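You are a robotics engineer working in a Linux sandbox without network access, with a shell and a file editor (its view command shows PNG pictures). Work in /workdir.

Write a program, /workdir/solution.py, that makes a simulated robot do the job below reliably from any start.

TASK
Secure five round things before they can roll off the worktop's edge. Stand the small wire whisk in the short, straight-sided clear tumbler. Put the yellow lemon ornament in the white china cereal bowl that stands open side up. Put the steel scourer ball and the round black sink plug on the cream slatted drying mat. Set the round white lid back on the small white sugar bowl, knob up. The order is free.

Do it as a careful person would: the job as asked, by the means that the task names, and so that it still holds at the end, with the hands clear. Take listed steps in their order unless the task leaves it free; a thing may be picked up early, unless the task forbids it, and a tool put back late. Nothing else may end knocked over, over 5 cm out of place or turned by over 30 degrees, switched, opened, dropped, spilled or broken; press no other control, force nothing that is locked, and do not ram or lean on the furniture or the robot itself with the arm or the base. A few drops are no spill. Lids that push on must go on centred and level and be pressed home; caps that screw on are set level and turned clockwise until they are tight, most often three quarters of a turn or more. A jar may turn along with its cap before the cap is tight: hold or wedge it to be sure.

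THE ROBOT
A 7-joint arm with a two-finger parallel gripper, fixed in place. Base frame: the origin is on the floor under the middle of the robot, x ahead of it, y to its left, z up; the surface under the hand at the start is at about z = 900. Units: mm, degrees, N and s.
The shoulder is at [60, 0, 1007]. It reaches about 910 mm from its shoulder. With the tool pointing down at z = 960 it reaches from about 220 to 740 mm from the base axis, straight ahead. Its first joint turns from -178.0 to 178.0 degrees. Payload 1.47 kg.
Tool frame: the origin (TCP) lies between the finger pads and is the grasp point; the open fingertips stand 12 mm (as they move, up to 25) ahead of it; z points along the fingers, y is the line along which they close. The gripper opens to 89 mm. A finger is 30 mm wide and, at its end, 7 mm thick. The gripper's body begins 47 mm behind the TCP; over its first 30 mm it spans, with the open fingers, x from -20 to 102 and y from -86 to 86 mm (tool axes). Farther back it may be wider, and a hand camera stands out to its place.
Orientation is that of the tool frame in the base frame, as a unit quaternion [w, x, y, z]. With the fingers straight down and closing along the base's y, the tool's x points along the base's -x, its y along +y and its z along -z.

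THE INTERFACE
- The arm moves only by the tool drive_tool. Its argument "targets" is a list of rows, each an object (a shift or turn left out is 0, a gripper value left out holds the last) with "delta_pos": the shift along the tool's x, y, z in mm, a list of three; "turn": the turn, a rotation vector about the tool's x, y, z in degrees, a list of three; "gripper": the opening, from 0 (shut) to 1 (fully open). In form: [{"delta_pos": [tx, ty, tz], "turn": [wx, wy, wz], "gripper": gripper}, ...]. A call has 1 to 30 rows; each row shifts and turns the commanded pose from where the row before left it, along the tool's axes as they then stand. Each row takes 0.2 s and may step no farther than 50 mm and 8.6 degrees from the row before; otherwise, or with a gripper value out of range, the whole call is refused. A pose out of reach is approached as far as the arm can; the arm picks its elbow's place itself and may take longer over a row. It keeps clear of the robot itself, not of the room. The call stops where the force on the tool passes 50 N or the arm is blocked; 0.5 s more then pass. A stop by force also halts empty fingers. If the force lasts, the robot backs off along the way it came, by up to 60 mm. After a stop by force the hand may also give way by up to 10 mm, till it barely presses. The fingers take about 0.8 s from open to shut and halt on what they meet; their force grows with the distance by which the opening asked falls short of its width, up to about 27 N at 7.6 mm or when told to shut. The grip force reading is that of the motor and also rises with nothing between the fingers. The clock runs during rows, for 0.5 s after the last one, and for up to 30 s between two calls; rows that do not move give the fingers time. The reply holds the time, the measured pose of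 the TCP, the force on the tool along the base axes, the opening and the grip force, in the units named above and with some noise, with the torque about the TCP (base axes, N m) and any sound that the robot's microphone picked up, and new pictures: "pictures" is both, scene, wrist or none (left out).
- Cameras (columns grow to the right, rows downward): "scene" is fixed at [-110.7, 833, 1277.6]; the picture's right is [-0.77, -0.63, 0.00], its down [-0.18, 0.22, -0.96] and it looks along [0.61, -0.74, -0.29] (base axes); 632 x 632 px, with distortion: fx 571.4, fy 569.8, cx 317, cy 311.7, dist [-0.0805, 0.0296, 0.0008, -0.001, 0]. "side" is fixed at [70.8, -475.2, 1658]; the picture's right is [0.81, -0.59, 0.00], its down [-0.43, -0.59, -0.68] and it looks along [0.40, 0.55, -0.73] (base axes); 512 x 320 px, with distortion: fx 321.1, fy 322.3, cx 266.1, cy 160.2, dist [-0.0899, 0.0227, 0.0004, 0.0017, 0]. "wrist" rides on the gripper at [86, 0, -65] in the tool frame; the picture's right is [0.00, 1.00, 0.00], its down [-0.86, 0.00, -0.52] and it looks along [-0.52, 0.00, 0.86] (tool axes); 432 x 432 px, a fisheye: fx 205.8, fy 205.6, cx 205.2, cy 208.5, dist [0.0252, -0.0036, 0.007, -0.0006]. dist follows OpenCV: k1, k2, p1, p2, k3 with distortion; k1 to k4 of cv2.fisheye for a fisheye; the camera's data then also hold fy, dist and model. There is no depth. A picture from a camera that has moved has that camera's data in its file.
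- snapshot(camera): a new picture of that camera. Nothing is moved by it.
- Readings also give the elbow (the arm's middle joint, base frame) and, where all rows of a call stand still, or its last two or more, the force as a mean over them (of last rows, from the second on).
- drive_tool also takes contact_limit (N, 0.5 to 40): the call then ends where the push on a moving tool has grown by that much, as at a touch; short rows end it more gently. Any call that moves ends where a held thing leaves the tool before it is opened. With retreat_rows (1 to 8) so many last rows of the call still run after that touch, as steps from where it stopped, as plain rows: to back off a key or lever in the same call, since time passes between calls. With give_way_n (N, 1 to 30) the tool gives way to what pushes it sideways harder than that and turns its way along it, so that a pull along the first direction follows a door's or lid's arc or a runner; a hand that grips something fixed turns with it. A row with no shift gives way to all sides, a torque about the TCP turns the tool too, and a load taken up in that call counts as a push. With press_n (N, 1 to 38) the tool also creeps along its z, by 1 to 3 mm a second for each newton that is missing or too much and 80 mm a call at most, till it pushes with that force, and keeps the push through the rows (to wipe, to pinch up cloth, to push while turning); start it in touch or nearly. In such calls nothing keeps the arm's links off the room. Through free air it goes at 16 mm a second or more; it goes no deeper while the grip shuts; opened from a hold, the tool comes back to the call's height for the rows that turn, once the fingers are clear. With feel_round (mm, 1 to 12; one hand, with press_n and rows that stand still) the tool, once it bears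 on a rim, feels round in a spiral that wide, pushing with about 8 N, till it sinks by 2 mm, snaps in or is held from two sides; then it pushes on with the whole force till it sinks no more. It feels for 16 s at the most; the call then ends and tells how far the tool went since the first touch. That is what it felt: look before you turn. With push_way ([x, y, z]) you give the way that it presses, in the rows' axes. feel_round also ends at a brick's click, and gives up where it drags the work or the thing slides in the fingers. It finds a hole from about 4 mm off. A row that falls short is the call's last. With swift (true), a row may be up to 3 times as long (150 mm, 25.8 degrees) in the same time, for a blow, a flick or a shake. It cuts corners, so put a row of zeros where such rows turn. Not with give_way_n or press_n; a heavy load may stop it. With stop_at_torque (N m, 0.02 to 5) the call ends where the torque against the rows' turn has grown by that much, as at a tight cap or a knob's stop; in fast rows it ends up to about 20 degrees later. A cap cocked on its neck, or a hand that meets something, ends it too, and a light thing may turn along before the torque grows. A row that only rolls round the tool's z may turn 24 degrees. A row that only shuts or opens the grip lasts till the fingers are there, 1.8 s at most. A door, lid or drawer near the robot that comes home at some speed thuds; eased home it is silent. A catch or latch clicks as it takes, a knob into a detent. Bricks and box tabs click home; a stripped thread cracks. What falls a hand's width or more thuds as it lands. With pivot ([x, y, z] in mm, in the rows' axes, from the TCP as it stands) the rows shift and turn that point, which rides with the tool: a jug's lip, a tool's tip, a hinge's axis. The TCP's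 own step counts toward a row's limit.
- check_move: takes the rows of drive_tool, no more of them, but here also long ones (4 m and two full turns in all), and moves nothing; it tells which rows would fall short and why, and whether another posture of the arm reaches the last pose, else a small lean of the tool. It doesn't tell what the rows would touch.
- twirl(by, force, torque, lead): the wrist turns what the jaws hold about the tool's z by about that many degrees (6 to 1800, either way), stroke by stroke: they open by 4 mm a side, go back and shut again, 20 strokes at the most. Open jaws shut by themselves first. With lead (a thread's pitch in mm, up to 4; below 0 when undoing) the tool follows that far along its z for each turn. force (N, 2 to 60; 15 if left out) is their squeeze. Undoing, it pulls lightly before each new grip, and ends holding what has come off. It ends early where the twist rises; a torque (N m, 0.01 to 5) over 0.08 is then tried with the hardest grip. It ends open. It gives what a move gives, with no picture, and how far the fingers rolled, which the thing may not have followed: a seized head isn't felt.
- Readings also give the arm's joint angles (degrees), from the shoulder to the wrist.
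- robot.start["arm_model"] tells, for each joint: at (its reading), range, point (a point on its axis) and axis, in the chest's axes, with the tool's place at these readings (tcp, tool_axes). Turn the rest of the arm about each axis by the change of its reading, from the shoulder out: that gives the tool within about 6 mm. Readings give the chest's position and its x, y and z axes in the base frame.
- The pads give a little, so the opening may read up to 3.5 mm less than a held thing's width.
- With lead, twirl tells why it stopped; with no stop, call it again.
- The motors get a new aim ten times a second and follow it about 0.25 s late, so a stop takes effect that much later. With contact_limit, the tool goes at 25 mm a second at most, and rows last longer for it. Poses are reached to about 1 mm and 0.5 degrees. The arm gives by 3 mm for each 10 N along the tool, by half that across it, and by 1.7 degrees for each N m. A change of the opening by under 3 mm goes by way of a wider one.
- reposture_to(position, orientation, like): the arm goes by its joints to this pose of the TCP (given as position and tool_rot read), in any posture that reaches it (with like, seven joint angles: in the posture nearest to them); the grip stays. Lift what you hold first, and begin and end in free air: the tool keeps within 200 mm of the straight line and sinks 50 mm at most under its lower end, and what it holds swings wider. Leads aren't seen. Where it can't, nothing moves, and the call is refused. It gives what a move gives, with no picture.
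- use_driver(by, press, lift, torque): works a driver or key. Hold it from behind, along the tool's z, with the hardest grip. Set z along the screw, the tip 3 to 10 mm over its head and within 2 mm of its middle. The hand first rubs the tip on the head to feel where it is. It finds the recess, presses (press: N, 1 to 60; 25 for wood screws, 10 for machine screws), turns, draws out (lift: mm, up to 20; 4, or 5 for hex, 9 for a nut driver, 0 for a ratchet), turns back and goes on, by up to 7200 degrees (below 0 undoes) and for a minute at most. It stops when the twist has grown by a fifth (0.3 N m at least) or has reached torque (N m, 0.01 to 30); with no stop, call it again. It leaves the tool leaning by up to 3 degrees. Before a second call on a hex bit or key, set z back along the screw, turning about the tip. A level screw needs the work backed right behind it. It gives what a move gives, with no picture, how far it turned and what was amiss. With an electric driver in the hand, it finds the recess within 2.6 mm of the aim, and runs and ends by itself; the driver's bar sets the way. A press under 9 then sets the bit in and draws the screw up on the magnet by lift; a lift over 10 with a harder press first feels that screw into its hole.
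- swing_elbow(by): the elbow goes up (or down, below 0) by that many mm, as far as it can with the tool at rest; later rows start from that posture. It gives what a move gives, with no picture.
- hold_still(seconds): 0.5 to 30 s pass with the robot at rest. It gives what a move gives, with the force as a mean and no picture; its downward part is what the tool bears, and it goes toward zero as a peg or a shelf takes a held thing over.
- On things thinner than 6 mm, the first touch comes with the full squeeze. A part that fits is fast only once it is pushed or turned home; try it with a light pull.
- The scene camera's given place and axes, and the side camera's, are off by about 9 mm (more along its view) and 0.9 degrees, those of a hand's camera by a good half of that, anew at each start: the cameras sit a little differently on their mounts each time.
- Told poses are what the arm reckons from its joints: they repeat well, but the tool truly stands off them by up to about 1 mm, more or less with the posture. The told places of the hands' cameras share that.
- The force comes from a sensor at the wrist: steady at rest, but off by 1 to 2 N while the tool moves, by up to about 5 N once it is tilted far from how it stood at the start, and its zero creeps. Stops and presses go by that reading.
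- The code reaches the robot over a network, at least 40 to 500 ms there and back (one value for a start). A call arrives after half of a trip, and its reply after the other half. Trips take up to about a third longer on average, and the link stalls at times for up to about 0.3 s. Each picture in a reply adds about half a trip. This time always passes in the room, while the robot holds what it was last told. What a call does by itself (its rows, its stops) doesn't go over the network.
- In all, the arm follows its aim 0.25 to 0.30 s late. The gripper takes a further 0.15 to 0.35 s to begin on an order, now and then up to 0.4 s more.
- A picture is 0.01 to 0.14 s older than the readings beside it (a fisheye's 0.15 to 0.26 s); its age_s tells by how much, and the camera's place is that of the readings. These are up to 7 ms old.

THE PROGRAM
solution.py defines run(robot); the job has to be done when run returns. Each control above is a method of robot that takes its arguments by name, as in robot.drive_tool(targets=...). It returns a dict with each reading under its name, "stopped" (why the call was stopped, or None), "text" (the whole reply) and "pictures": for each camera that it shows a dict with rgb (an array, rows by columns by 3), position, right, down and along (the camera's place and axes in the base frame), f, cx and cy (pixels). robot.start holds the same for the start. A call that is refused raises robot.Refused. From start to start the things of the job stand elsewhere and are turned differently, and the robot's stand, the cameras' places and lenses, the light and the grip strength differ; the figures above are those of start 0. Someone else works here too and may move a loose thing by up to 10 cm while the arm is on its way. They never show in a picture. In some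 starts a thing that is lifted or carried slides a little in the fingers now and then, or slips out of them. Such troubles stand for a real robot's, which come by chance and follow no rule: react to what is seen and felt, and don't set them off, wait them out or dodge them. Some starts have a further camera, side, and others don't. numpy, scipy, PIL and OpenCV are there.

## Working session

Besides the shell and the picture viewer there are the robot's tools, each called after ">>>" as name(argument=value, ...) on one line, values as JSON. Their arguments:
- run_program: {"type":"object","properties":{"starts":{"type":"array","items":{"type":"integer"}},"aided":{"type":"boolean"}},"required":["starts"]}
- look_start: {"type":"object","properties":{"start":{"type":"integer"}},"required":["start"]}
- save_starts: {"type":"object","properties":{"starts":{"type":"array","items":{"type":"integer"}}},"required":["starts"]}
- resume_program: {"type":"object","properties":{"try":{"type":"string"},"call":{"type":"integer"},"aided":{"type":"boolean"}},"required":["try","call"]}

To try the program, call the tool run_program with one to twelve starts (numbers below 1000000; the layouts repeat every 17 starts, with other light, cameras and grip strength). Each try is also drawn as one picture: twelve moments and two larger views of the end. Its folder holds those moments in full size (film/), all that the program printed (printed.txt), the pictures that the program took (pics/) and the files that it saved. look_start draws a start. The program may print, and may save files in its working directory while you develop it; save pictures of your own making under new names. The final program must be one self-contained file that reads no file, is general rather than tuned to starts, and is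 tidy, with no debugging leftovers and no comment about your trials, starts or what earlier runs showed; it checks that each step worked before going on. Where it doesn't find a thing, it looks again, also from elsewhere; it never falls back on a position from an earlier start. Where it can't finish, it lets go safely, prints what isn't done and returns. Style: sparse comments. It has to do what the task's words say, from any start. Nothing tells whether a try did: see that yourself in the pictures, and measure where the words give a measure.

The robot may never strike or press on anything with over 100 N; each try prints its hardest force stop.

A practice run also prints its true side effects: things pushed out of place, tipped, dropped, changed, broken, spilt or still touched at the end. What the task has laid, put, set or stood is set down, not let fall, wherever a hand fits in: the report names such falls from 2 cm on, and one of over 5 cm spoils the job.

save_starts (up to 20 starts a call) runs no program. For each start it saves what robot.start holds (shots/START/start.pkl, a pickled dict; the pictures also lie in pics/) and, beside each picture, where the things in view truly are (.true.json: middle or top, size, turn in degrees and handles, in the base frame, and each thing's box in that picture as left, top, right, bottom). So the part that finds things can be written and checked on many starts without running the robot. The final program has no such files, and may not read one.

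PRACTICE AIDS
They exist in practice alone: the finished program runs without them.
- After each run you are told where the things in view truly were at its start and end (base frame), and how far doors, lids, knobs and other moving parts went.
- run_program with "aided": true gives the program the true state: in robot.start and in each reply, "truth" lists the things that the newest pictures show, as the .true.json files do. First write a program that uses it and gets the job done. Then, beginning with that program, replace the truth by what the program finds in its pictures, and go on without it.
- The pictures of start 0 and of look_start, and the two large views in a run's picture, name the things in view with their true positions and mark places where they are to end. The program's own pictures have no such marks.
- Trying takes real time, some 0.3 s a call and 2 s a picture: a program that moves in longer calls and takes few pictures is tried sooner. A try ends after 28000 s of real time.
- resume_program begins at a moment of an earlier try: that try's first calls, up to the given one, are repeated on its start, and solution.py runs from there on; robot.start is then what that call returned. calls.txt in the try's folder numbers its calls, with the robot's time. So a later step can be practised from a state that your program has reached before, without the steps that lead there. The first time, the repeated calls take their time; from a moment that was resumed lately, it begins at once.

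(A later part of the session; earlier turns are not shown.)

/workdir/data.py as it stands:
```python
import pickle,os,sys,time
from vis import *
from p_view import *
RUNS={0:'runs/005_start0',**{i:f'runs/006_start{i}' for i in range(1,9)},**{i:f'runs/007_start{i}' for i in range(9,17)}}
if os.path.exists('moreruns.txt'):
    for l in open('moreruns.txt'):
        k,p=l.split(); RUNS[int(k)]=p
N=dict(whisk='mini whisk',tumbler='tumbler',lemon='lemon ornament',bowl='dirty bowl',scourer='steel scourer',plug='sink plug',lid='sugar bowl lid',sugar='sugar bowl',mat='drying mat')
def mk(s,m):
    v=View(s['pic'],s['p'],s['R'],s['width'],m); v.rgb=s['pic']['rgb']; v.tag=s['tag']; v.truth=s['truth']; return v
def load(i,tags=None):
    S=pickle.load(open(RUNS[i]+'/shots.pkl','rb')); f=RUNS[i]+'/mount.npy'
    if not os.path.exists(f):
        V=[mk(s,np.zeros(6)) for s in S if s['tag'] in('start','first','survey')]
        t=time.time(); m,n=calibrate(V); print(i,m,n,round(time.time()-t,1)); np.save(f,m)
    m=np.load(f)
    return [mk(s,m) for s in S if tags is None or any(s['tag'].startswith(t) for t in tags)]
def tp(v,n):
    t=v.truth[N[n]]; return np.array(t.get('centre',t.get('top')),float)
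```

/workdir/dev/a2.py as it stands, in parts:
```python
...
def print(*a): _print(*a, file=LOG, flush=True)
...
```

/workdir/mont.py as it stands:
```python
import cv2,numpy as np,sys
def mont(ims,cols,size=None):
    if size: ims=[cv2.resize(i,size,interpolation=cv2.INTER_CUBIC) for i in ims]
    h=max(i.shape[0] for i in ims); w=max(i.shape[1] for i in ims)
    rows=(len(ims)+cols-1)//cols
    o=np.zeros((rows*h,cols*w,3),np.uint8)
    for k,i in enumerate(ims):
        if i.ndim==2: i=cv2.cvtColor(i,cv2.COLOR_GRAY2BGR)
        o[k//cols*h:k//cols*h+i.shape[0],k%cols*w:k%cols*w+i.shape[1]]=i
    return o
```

```bash
cd /workdir && awk '/DROPPED sink/{f=1} /^== lemon/{f=0} f' runs/012_start40/log.txt | grep -v "^ go.*\] $\|grip 89\|grip 50" | grep -v "^==\|SETBACK" | cut -c1-84 | sed -n 3,34p; python - <<'E'
import pickle
S=pickle.load(open('runs/012_start45/shots.pkl','rb')); print([i for i,s in enumerate(S) if 'search/overlook' in s['tag']])
E
python - <<'E'
from ev import *
ims=[]
for d,ii in (('012_start40',(18,19)),('012_start41',(50,52)),('012_start44',(42,43)),('012_start45',(34,35))):
    S=pickle.load(open('runs/'+d+'/shots.pkl','rb'))
    ims+=[np.ascontiguousarray(S[i]['pic']['rgb'][...,::-1]) for i in ii]
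cv2.imwrite('v/a.png',mont(ims,4))
E
```

```text
 plan 0 0 0
 shot 19 pick
  spot sink plug [447.7 198.3 900. ] off [-1.3 -1.7]
 plan 0 0 0
 shot 20 pick
  spot sink plug [447.6 200.6 900. ] off [-1.4  0.6]
 shot 21 pick
  close (array([440.3, 202.2, 900. ]), 'off [-8.7  2.2]')
 plan 0 0 0
 shot 22 pick
  spot sink plug [447.3 200.4 900. ] off [-1.7  0.4]
 shot 23 pick
  close (array([442.2, 200.5, 900. ]), 'off [-6.8  0.5]')
 go 198.3 [444.8 200.5 938.5] err [0.3 0.  4.2] 0.1 F [-0.6, 0.0, 1.2] w 49.6 0.0 J 
 plan 0 -45 2
 shot 24 pick
  spot sink plug [447.1 203.1 900. ] off [-1.9  3.1]
 shot 25 pick
  close (array([458.1, 200.6, 900. ]), 'off [9.1 0.6]')
 plan 0 -45 2
 shot 26 pick
  spot sink plug [447.4 203.5 900. ] off [-1.6  3.5]
 shot 27 pick
  close (array([456.5, 200.6, 900. ]), 'off [7.5 0.6]')
 go 224.5 [447.4 203.5 938.5] err [0.7 0.2 4.3] 0.1 F [-1.9, 0.4, 1.3] w 49.6 0.2 J 
 plan 0 45 2
 shot 28 pick
  spot sink plug [450.3 199.  900. ] off [ 1.3 -1. ]
 shot 29 pick
  close (array([452.5, 204.2, 900. ]), 'off [3.5 4.2]')
 go 241.7 [451.4 201.7 938.5] err [-0.2  0.   3.5] 0.2 F [-0.9, 0.3, 0.9] w 49.6 0.2
 plan 0 -90 4
[30, 31, 40, 41, 51, 52]
```

View /workdir/v/a.png

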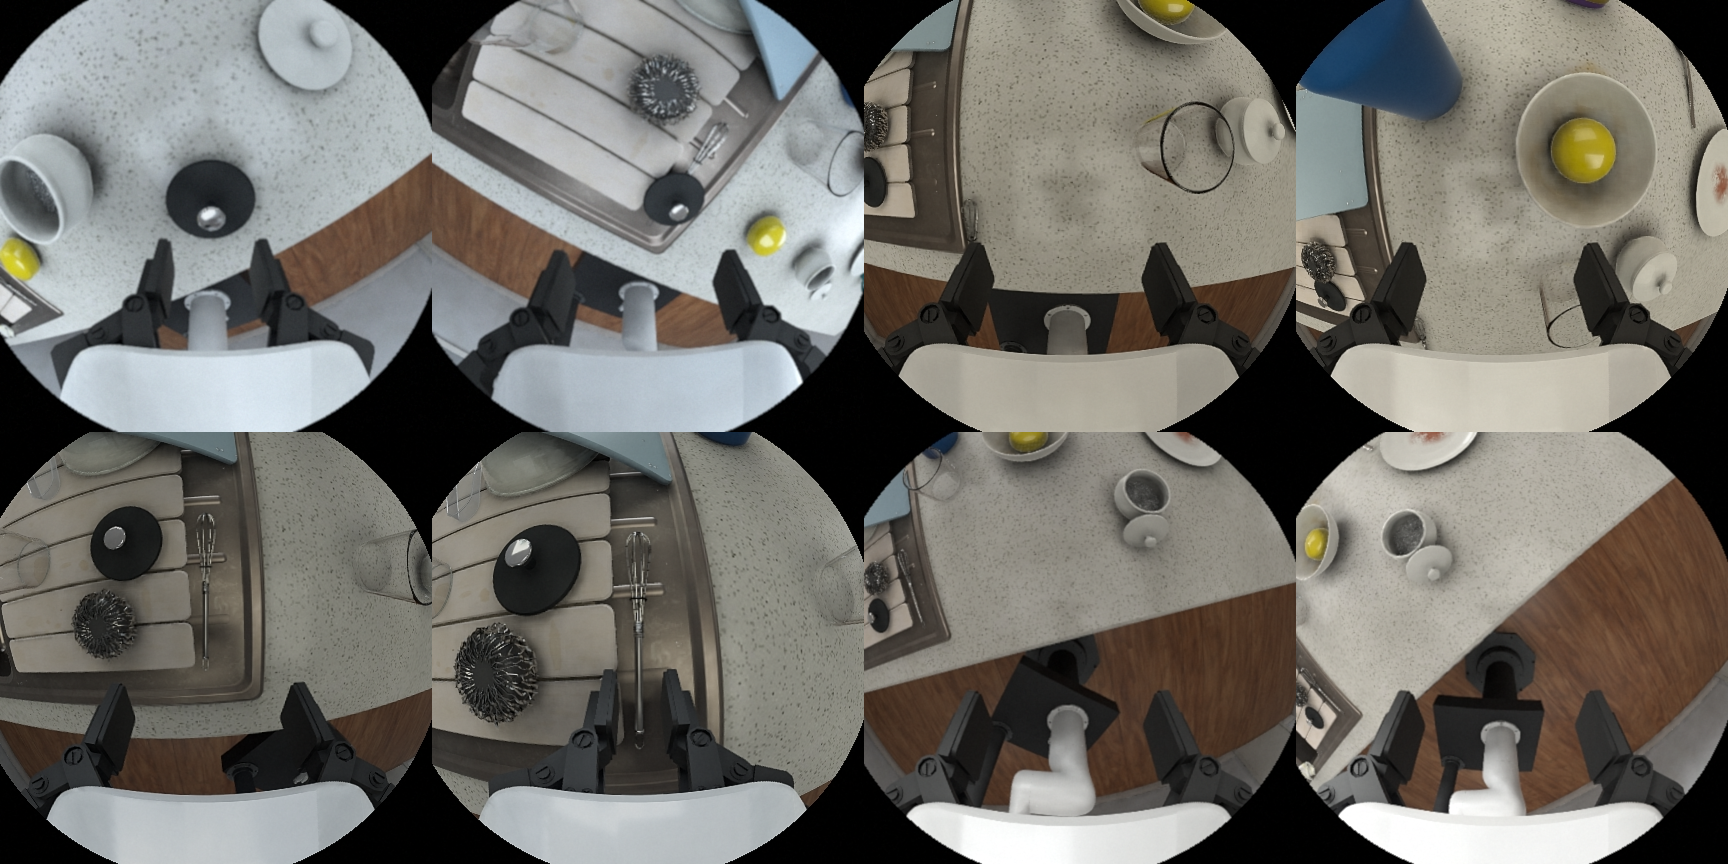

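```bash
cd /workdir && cat dev/1_see.py
```

```text
"""Puts five round things away, finding everything in the pictures of the hand camera."""
from collections import namedtuple

import cv2
import numpy as np
from scipy import ndimage
from scipy.optimize import least_squares
from scipy.spatial.transform import Rotation as Rot

TOP = 900.0
UP = np.array([0.0, 0.0, 1.0])
SHOULDER = np.array([60.0, 0.0, 1007.0])
OPEN = 88.8
EASY_REACH, FULL_REACH = 620.0, 642.0
SURVEY_HEIGHT = 1180.0
MAT_HEIGHT, SLAT_PITCH = 13.0, 55.0
BOWL_FLOOR, TUMBLER_FLOOR, LID_SEAT = 8.0, 10.0, 58.0

# level: height of the outline; edges: (radius, 1 if brighter outside); face: a ring of surface within the outline;
# sure: the least score that counts as a find
Kind = namedtuple('Kind', 'name radius height level edges face sure')
LEMON = Kind('lemon', 34, 46, 23, ((34, 1),), (0, 26), 0.4)
SCOURER = Kind('scourer', 36, 35, 19, ((34.5, 1),), (10, 28), 0.42)
PLUG = Kind('sink plug', 40, 32, 5, ((40, 1),), (22, 35), 0.42)
LID = Kind('lid', 39, 36, 10, ((39, -1),), (18, 33), 0.42)
KNOB = Kind('knob', 10, 36, 32, ((8, -1),), (0, 7), 0)
SUGAR = Kind('sugar bowl', 45, 65, 65, ((34, 1), (39.5, -1)), (0, 16), 0.36)
TUMBLER = Kind('tumbler', 40, 92, 92, ((36.5, -1), (40.5, 1)), (0, 30), 0.4)
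BOWL = Kind('cereal bowl', 75, 68, 68, ((70.5, 1), (75.5, -1)), (45, 64), 0.24)
WHISK = Kind('whisk', 88, 20, 6, (), (), 0.2)
ROUND = (SCOURER, PLUG, LEMON, LID, SUGAR, TUMBLER, BOWL)
CONTAINER = {LEMON: BOWL, LID: SUGAR, WHISK: TUMBLER}

# the point `height` over the thing's foot goes `depth` behind the fingertips; openings before, asked for and held
Grip = namedtuple('Grip', 'height depth opening squeeze width')
GRIPS = {SCOURER: Grip(17, 11, OPEN, 40, 43), PLUG: Grip(29, 15, 50, 0, 21), LEMON: Grip(23, 9, OPEN, 0, 68),
         LID: Grip(30, 7, 50, 0, 20), WHISK: Grip(0, 0, 26, 0, 5.6)}

# (place along the whisk, half width), from the handle to the balloon
WHISK_OUTLINE = [(-62, 2), (-40, 2), (-18, 2), (4, 3), (28, 5), (52, 8), (74, 9)]

# (heading off the worktop's depth, distance from the shoulder, lean)
SWEEP = [(36, 420, 15), (12, 340, 15), (-15, 340, 15), (-42, 400, 15),
         (-42, 620, 25), (-22, 620, 25), (-2, 620, 25), (20, 620, 25)]
WIDE_SWEEP = [(55, 420, 15), (25, 480, 20), (0, 480, 20), (-28, 500, 20), (-60, 450, 15),
              (-58, 650, 28), (-32, 660, 28), (-12, 660, 28), (9, 660, 28)]


class Setback(Exception):
    """A step did not work; it may be tried again."""


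class Missing(Exception):
    """A thing is not to be found."""


# ---------------------------------------------------------------- geometry

def heading(deg):
    a = np.radians(deg)
    return np.stack([np.cos(a), np.sin(a), np.zeros_like(a)], -1)


def bearing(v):
    return float(np.degrees(np.arctan2(v[1], v[0])))


def azimuth(p):
    return bearing(p - SHOULDER)


def wrap(deg):
    return (deg + 180) % 360 - 180


def at_height(p, z):
    return np.array([p[0], p[1], z], float)


def apart(p, q):
    return np.linalg.norm(np.asarray(p)[..., :2] - np.asarray(q)[..., :2], axis=-1)


def square(centre, half, res, z, yaw=0.0):
    """A level grid of points; columns run along yaw, rows to the left of it."""
    nx, ny = np.ceil(np.broadcast_to(half, 2) / res).astype(int)
    u = np.arange(-nx, nx + 1)[None, :, None] * res * heading(yaw)
    v = np.arange(-ny, ny + 1)[:, None, None] * res * heading(yaw + 90)
    return at_height(centre, z) + u + v


def fingertip(width):
    """How far the fingertips stand ahead of the TCP at an opening."""
    return float(np.interp(width, [0, 22, 36, 53, 76, 89], [24, 24.5, 23.7, 21.7, 16.4, 11.5]))


def blur(image, sigma):
    return cv2.GaussianBlur(image, (0, 0), sigma)


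def ramp(x, zero, one):
    return np.clip((x - zero) / (one - zero), 0, 1)


def summit(three):
    bend = three[0] - 2 * three[1] + three[2]
    return float(np.clip(0.5 * (three[0] - three[2]) / bend, -1, 1)) if bend < 0 else 0.0


def peak(score, points):
    j, i = np.add(np.unravel_index(np.argmax(score[1:-1, 1:-1]), np.subtract(score.shape, 2)), 1)
    shift = (summit(score[j, i - 1:i + 2]) * (points[0, 1] - points[0, 0])
             + summit(score[j - 1:j + 2, i]) * (points[1, 0] - points[0, 0]))
    return points[j, i] + shift, float(score[j, i])


# ---------------------------------------------------------------- hand camera

class View:
    """One fisheye picture. mount corrects the camera's seat (mm and degrees, in its own axes)."""

    def __init__(self, picture, tcp, tool_axes, width, mount, load=None):
        self.told_at = np.array(picture['position'], float)
        u, _, vt = np.linalg.svd(np.stack([picture['right'], picture['down'], picture['along']], 1))
        self.told_axes = u @ vt
        self.f = np.array([picture['f'], picture.get('fy', picture['f'])], float)
        self.c = np.array([picture['cx'], picture['cy']], float)
        self.k = np.array(picture['dist'], float)
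        self.tcp, self.tool_axes, self.width, self.load = tcp, tool_axes, width, load
        self.log = np.log(np.asarray(picture['rgb'], np.float32) + 8)
        self.seat(mount)
        seen = self.log[self.mask > 0]
        self.log -= np.median(seen[seen.min(1) >= np.percentile(seen.min(1), 70)], 0)
        self.grey = self.log.mean(2)
        fine = np.sqrt(blur((self.grey - blur(self.grey, 1.0)) ** 2, 0.6))
        self.detail = fine / (fine + 0.04)

    def pose(self, mount):
        turn = Rot.from_rotvec(mount[3:], degrees=True).as_matrix()
        return self.told_at + self.told_axes @ mount[:3], self.told_axes @ turn

    def seat(self, mount):
        """Places the camera and masks what the lens's rim, the hand and its load hide."""
        self.at, self.axes = self.pose(mount)
        rows, cols = np.indices(self.log.shape[:2])
        u, v = (cols - self.c[0]) / self.f[0], (rows - self.c[1]) / self.f[1]
        palm = self.project(self.from_tool([(38, y, -53) for y in range(-60, 61, 20)]))
        self.mask = ((np.hypot(u, v) < 1.08) & (rows < np.interp(cols, *palm.T))).astype(np.uint8)
        w, t = self.width / 2, fingertip(self.width)
        levels = [(t, w, w + 7), (t - 14, w, w + 12), (t - 36, w - 2, w + 14), (t - 52, w - 6, w + 28),
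                  (-55, 0.5 * w, w + 48)]
        solids = [[(x, side * y, z) for z, *ys in pair for y in ys for x in (-17, 17)]
                  for side in (-1, 1) for pair in zip(levels, levels[1:])]
        hand = np.zeros_like(self.mask)
        for solid in solids + ([] if self.load is None else [self.load]):
            cv2.fillConvexPoly(hand, cv2.convexHull(self.project(self.from_tool(solid)).astype(np.int32)), 1)
        margin = 7 if np.any(mount) else 31
        self.mask[cv2.dilate(hand, np.ones((margin, margin), np.uint8)) > 0] = 0

    def from_tool(self, points):
        return self.tcp + np.asarray(points) @ self.tool_axes.T

    def project(self, points):
        d = (np.asarray(points) - self.at) @ self.axes
        r = np.hypot(d[..., 0], d[..., 1]) + 1e-9
        t = np.arctan2(r, d[..., 2])
        return self.c + self.f * d[..., :2] * (t * self.bulge(np.minimum(t, 1.5)) / r)[..., None]

    def bulge(self, t):
        t2, k = t * t, self.k
        return 1 + t2 * (k[0] + t2 * (k[1] + t2 * (k[2] + t2 * k[3])))

    def ray(self, points):
        """Unit directions to points, in the camera's own axes."""
        d = (points - self.at) @ self.axes
        return d / np.linalg.norm(d, axis=-1, keepdims=True)

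    def sample(self, points, image=None):
        """An image's values at a 2-D array of points, and where these are in sight."""
        uv = self.project(points).astype(np.float32)
        values = cv2.remap(self.grey if image is None else image, uv, None, cv2.INTER_LINEAR)
        return values, cv2.remap(self.mask, uv, None, cv2.INTER_NEAREST) > 0

    def slant(self, points):
        """The tangent of the angle between the line of sight and the vertical."""
        return apart(points, self.at) / np.maximum(self.at[2] - points[..., 2], 1)

    def shows(self, centre, radius):
        rim = centre + radius * heading(np.arange(0, 360, 15.0))[None]
        return self.sample(rim)[1].mean() > 0.9 and self.slant(centre) < 0.9


def speckle(view, points):
    grey, seen = view.sample(points)
    return np.clip(blur(grey, 0.8) - blur(grey, 3), -0.04, 0.04), seen & (view.slant(points) < 1.3)


def match_speckle(a, b, reach):
    """Pairs of rays, one from each view, that meet the same patch of the worktop."""
    res = (max(a.at[2], b.at[2]) - TOP) / 260
    points = square((a.at + b.at) / 2, 200 * res, res, TOP)
    (first, seen_a), (second, seen_b) = speckle(a, points), speckle(b, points)
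    seen = seen_a & seen_b
    w, s = 15, int(reach / res) + 2
    pairs = []
    for y in range(w + s, len(points) - w - s, 26):
        for x in range(w + s, len(points) - w - s, 26):
            patch = np.s_[y - w:y + w + 1, x - w:x + w + 1]
            if not seen[patch].all():
                continue
            around = second[y - w - s:y + w + s + 1, x - w - s:x + w + s + 1]
            c = cv2.matchTemplate(around, first[patch], cv2.TM_CCOEFF_NORMED)
            _, best, _, (i, j) = cv2.minMaxLoc(c)
            rest = c.copy()
            rest[max(0, j - 3):j + 4, max(0, i - 3):i + 4] = 0
            if best > 0.4 and rest.max() < 0.7 * best and 0 < i < 2 * s and 0 < j < 2 * s:
                shift = [i - s + summit(c[j, i - 1:i + 2]), j - s + summit(c[j - 1:j + 2, i]), 0]
                pairs.append([points[y, x], points[y, x] + res * np.array(shift)])
    if len(pairs) < 4:
        return None
    pairs = np.array(pairs)
    return a.ray(pairs[:, 0]), b.ray(pairs[:, 1])


def finger_midline(views):
    """Where along the tool's y the middle between the open fingers appears."""
    ys = np.arange(-62, 62.1, 0.25)
    faces = np.array([[(15, y, z) for y in ys] for z in range(-12, 7)])
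    mean = np.mean([np.exp(view.sample(view.from_tool(faces))[0]) for view in views], 0)
    edges = np.gradient(np.minimum(mean, 0.5), axis=1) * (np.abs(ys) > 32)

    def symmetry(shift):
        moved = np.roll(edges, -shift, 1)
        return -(moved * moved[:, ::-1]).sum()

    return 0.25 * max(range(-16, 17), key=symmetry)


def calibrate(views):
    """Seats the camera so that all views agree about the worktop's speckle and the fingers look centred."""
    def hits(view, rays, trial):
        at, axes = view.pose(trial)
        d = rays @ axes.T
        return at[:2] + d[:, :2] * ((TOP - at[2]) / d[:, 2:])

    def misses(trial):
        gaps = [(hits(a, rays[0], trial) - hits(b, rays[1], trial)).ravel() for a, b, rays in pairs if rays]
        return np.concatenate(gaps + [trial[:3] / 5, trial[3:] / 0.5])

    mount = np.zeros(6)
    for reach in (28, 5):
        pairs = [(a, b, match_speckle(a, b, reach)) for i, a in enumerate(views) for b in views[:i]
                 if apart(a.at, b.at) < 1.2 * (a.at[2] - TOP)]
        for scale in (3.0, 0.7):
            mount = least_squares(misses, mount, loss='cauchy', f_scale=scale).x
        for view in views:
            view.seat(mount)
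    trace('calibrated', mount.round(1), int((np.abs(misses(mount)) < 1).sum()) // 2, finger_midline(views))  #dev
    mount[0] -= finger_midline(views)
    for view in views:
        view.seat(mount)
    return mount


def mosaic(views, points, images):
    """The views' images blended on a grid, favouring those taken from overhead."""
    total, weight = 0, 1e-6
    for view, image in zip(views, images):
        value, seen = view.sample(points, image)
        w = seen / (1 + view.slant(points) ** 2) ** 3
        total, weight = total + value * w, weight + w
    return (total / weight).astype(np.float32), weight > 1e-3


# ---------------------------------------------------------------- round things

def face_cue(kind, grey, colour, yellow, rough):
    """How much each point looks like the surface of that kind of thing, from 0 to 1."""
    plain = ramp(colour, 0.45, 0.25)
    if kind is LEMON:
        return ramp(yellow, 0.4, 0.8)
    if kind is SCOURER:
        return ramp(grey, -0.25, -0.5) * ramp(rough, 0.04, 0.08) * plain
    if kind is PLUG:
        return ramp(grey, -0.5, -0.8) * ramp(rough, 0.09, 0.05) * plain
    if kind in (LID, KNOB):
        return ramp(grey, -0.6, -0.35) * plain
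    if kind is SUGAR:
        return ramp(grey, -0.15, -0.4) * plain
    return ramp(grey, -0.8, -0.5) * plain


def ring_evidence(view, kind, points, res):
    """How well the thing's outline and face fit around each point in one view, and that view's weight."""
    def spread(image, kernel):
        return cv2.filter2D(image, -1, kernel.astype(np.float32), borderType=cv2.BORDER_CONSTANT)

    log, seen = view.sample(points, view.log)
    slant = view.slant(points)
    seen = (seen & (slant < 1.5)).astype(np.float32)
    grey, yellow = log.mean(2), np.minimum(log[..., 0], log[..., 1]) - log[..., 2]
    soft = 2.0 if kind is SCOURER else 1.0
    gy, gx = np.gradient(blur(-0.5 * yellow if kind is LEMON else grey, max(soft / res, 0.5)), res)
    unit = seen / np.sqrt(gx ** 2 + gy ** 2 + 0.012 ** 2)
    n = int((kind.radius + 6) / res)
    y, x = np.mgrid[-n:n + 1, -n:n + 1] * res
    r = np.hypot(x, y) + 1e-9
    rings = np.array([np.exp(-0.5 * ((r - radius) / max(soft, 0.6 * res)) ** 2) for radius, _ in kind.edges])
    rings /= rings.sum()
    signed = sum(ring * sign for ring, (_, sign) in zip(rings, kind.edges))
    cover = spread(seen, rings.sum(0))
    edge = (spread(gx * unit, signed * x / r) + spread(gy * unit, signed * y / r)) / np.maximum(cover, 0.3)
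    rough = blur(view.sample(points, np.abs(view.grey - blur(view.grey, 1.5)))[0], 3 / res)
    cue = face_cue(kind, blur(grey, 2.5 / res), blur(np.ptp(log, axis=2), 2.5 / res), yellow, rough)
    face = (r >= kind.face[0]) & (r <= kind.face[1])
    face = spread(cue * seen, face / face.sum()) / np.maximum(spread(seen, face / face.sum()), 0.2)
    return edge * face, ramp(cover, 0.3, 0.9) * ramp(slant, 1.5, 0.5)


def ring_map(views, kind, points, res):
    score, weight = 0, 0.15
    for view in views:
        s, w = ring_evidence(view, kind, points, res)
        score, weight = score + s * w, weight + w
    score = np.maximum(score / weight, 0)
    if kind is LID:
        return np.sqrt(score * ring_map(views, KNOB, points + (KNOB.level - LID.level) * UP, res))
    return score


# ---------------------------------------------------------------- whisk

def detail_map(views, points):
    """The amount of fine detail at each point, mostly as the nearest views show it."""
    total, weight = 0, 1e-3
    for view in views:
        value, seen = view.sample(points, view.detail)
        w = seen * (200 / np.linalg.norm(points - view.at, axis=-1)) ** 4 * ramp(view.slant(points), 1.6, 0.6)
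        total, weight = total + value * w, weight + w
    return (total / weight).astype(np.float32)


def without_long_lines(detail, overview, res):
    """Blanks the gaps, rims and edges that run along the grid for more than a whisk's length."""
    n = int(220 / res)
    overview = ndimage.maximum_filter(overview, 2)
    lines = np.maximum(*(ndimage.grey_opening(overview, size) for size in ((1, n), (n, 1))))
    level = np.median(overview[overview > 0])
    return np.where(lines > level + 0.08, np.minimum(detail, level), detail).astype(np.float32)


def whisk_score(detail, res):
    """How well a whisk whose balloon points along the columns fits at each cell."""
    pad = int(115 / res)
    strips = np.pad(cv2.blur(detail, (int(22 / res) | 1, 1)), pad)

    def strip(x, y):
        j, i = pad + round(y / res), pad + round(x / res)
        return strips[j:j + detail.shape[0], i:i + detail.shape[1]]

    def within(x, y):
        return np.minimum(strip(x, y), strip(x, -y))

    def beside(x, y):
        return (strip(x, y) + strip(x, -y)) / 2

    parts = [(within(x, 0.75 * half) + strip(x, 0)) / 2 - beside(x, half + 7) for x, half in WHISK_OUTLINE]
    ends = np.minimum(strip(76, 0) - strip(103, 0), strip(-66, 0) - strip(-103, 0))
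    taper = np.minimum(within(52, 8), within(72, 8)) - np.maximum(beside(-62, 8), beside(-36, 8))
    return np.prod(np.maximum([np.mean(parts, 0), np.min(parts, 0), ends, taper], 0), 0) ** 0.25


def whisk_candidates(detail, points, allowed):
    """The best few (centre, heading of the balloon, score) on a square grid."""
    step = points[0, 1] - points[0, 0]
    size = detail.shape[::-1]
    best, turns = np.zeros(detail.shape), np.zeros(detail.shape)
    for turn in range(0, 360, 3):
        warp = cv2.getRotationMatrix2D(((size[0] - 1) / 2, (size[1] - 1) / 2), turn, 1)
        score = whisk_score(cv2.warpAffine(detail, warp, size), np.linalg.norm(step))
        score = cv2.warpAffine(score, warp, size, flags=cv2.INTER_LINEAR | cv2.WARP_INVERSE_MAP) * allowed
        turns[score > best] = turn
        best = np.maximum(best, score)
    found = []
    for _ in range(4):
        cell = np.unravel_index(best.argmax(), best.shape)
        found.append((points[cell], bearing(step) + turns[cell], float(best[cell])))
        best[apart(points, points[cell]) < 90] = 0
    return found


def align_whisk(view, centre, yaw):
    """Shifts and turns the whisk's outline until it holds the most detail."""
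    y, x = np.mgrid[-18:19, -100:101]
    half = np.interp(x, [-86, -84, 7, 62, 80, 90, 93], [0, 4, 4.5, 11.5, 11.5, 7, 0], -9, -9)
    inside = ramp(half - np.abs(y), -1, 1)
    border = ramp(ndimage.distance_transform_edt(inside < 0.5), 9, 6) * (1 - inside)
    template = (inside / inside.sum() - border / border.sum()).astype(np.float32)
    fits = []
    for turn in yaw + np.arange(-5, 6):
        points = square(centre, (122, 26), 1, centre[2], turn)
        place, score = peak(cv2.matchTemplate(detail_map([view], points), template, cv2.TM_CCORR),
                            points[18:-18, 100:-100])
        fits.append((place, turn, score))
    return max(fits, key=lambda fit: fit[2])


def fills_outline(view, centre, yaw):
    """Tells a whisk from a spoon: there is wire at the handle's end, beside the neck and at the tip."""
    detail = detail_map([view], square(centre, (90, 18), 1, centre[2], yaw))
    y, x = np.mgrid[-18:19, -90:91]

    def patch(x0, x1, y0, y1):
        return detail[(x >= x0) & (x <= x1) & (abs(y) >= y0) & (abs(y) <= y1)]

    parts = patch(-73, -61, 0, 2), patch(18, 38, 3, 6), patch(76, 86, 0, 7)
    return min(part.mean() for part in parts) > np.median(patch(-80, 35, 11, 18)) + 0.09


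def leaning_whisk(views, tumbler):
    """How clearly the views show edges along a thin rod that rises out of the tumbler and leans on its rim."""
    lean, around = np.meshgrid(np.radians([30, 34, 38, 42, 46]), np.arange(0, 360, 2.0))
    lean, out, side = lean.reshape(-1, 1, 1), heading(around.reshape(-1, 1)), heading(around.reshape(-1, 1) + 90)
    axis = np.sin(lean) * out + np.cos(lean) * UP
    rods = tumbler + TUMBLER.height * UP + 33 * out + np.arange(-20, 55, 3.0)[:, None] * axis
    scores = []
    for view in views:
        gradient = np.dstack(np.gradient(blur(view.grey, 0.7))[::-1])
        way = view.project(rods + axis) - view.project(rods)
        lines = []
        for y in (-9, -2.5, 0, 2.5, 9):
            g, seen = view.sample(rods + y * side, gradient)
            power = (g ** 2).sum(-1)
            lines.append((seen * (power - 2 * (g * way).sum(-1) ** 2) / (power + 0.018 ** 2)).mean(1))
        scores.append(np.mean(lines[1:4], 0) - np.maximum(np.maximum(lines[0], lines[4]), 0))
    return np.mean(scores, 0).max()


# ---------------------------------------------------------------- worktop, mat and clutter

def front_edge(views):
    """The heading that runs square onto the worktop's front edge, and the edge's distance from the base."""
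    points = square([0, 0], 800, 4, TOP)
    wood = [np.minimum(ramp(v.log[..., 0] - v.log[..., 2], 0.25, 0.45) + ramp(v.grey, -0.4, -0.8), 1) for v in views]
    floor, seen = mosaic(views, points, wood)
    floor, points = floor[seen], points[seen]
    best = (0, 0.0, 0.0)
    for yaw in np.arange(-100, 100, 0.5):
        bins = np.clip(points @ heading(yaw) / 4, 0, 200).astype(int)
        profile = np.bincount(bins, floor, 201) / (np.bincount(bins, None, 201) + 30)
        step = np.convolve(profile, [-1, -1, -1, 1, 1, 1], 'same')[30:170]
        best = max(best, (step.max(), yaw, 4.0 * (30 + step.argmax())))
    return best[1:]


def find_mat(views, points, res):
    """The mat's bare cells and those with something on them, on a grid laid out along the worktop."""
    points = points + MAT_HEIGHT * UP
    grey, seen = mosaic(views, points, [v.grey for v in views])
    blue, _ = mosaic(views, points, [v.log[..., 2] - v.log[..., 0] for v in views])
    pitch, side = SLAT_PITCH / res, round(7 / res)
    combs = []
    for axis in (0, 1):
        banks = np.minimum(np.roll(grey, side, axis), np.roll(grey, -side, axis))
        gap = np.clip(banks - grey, 0, 0.06) * (banks > -0.4) * seen
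        gap = ndimage.maximum_filter1d(ndimage.uniform_filter1d(gap, int(150 / res), 1 - axis), 3, axis)
        gaps = np.min([np.roll(gap, round(k * pitch), axis) for k in (0.5, -0.5, -1.5)], 0)
        combs.append(gaps - np.maximum(gap, np.roll(gap, round(-pitch), axis)))
    across, *seed = np.unravel_index(np.argmax(combs), np.shape(combs))
    seed = tuple(seed)
    pale = (grey > blur(grey, 3)[seed] - 0.17) & (blue < 0.04) & seen
    pale = ndimage.binary_opening(ndimage.binary_closing(pale, np.ones((2 * side, 2 * side))), np.ones((15, 15)))
    labels, _ = ndimage.label(pale)
    slats = labels == labels[seed]
    trace('mat', np.max(combs).round(3), slats.sum() * res ** 2)  #dev
    if np.max(combs) < 0.012 or not labels[seed] or not 3e4 < slats.sum() * res ** 2 < 1.6e5:
        return None
    # a bare slat is even along its length; a glass on it is not
    total, weight = 0, 1e-6
    for view in views:
        shade, seen = view.sample(points)
        w = ndimage.binary_erosion(seen, iterations=4) / (1 + view.slant(points) ** 2) ** 3
        total = total + w * np.minimum(np.abs(np.gradient(blur(shade, 3 / res), res, axis=1 - across)), 0.006)
        weight = weight + w
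    outline = cv2.convexHull(np.argwhere(slats)[:, ::-1].astype(np.int32))
    inner = ndimage.distance_transform_edt(cv2.fillConvexPoly(np.zeros(slats.shape, np.uint8), outline, 1)) * res > 24
    taken = inner & (blur((total / weight).astype(np.float32), 8 / res) > 0.003)
    return slats & ~taken, taken


def coloured_tops(views, points):
    """The height of the tall coloured things over each cell, by carving away what the views see past."""
    logs = [blur(view.log, 1.0) for view in views]
    vivid = [(log[..., 2] - log[..., 0] > 0.1) | (log[..., 1] - log[..., 0] > 0.15) for log in logs]
    solid = [coloured | (log.mean(2) < -0.9) for coloured, log in zip(vivid, logs)]

    def votes(images, height):
        samples = [view.sample(points + height * UP, image.astype(np.float32)) for view, image in zip(views, images)]
        return sum(seen * value for value, seen in samples), sum(seen * (1 - value) for value, seen in samples)

    yes, no = votes(vivid, 50)
    standing = ndimage.binary_opening((yes >= 1.5) & (yes > 2 * no), np.ones((2, 2)))
    labels, count = ndimage.label(ndimage.binary_dilation(standing))
    top = np.zeros(standing.shape)
    for height in range(60, 230, 10):
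        top[standing] = height
        yes, no = votes(solid, height)
        standing &= no <= 0.25 * yes
    return np.r_[0, ndimage.maximum(top, labels, np.arange(1, count + 1))][labels]
```

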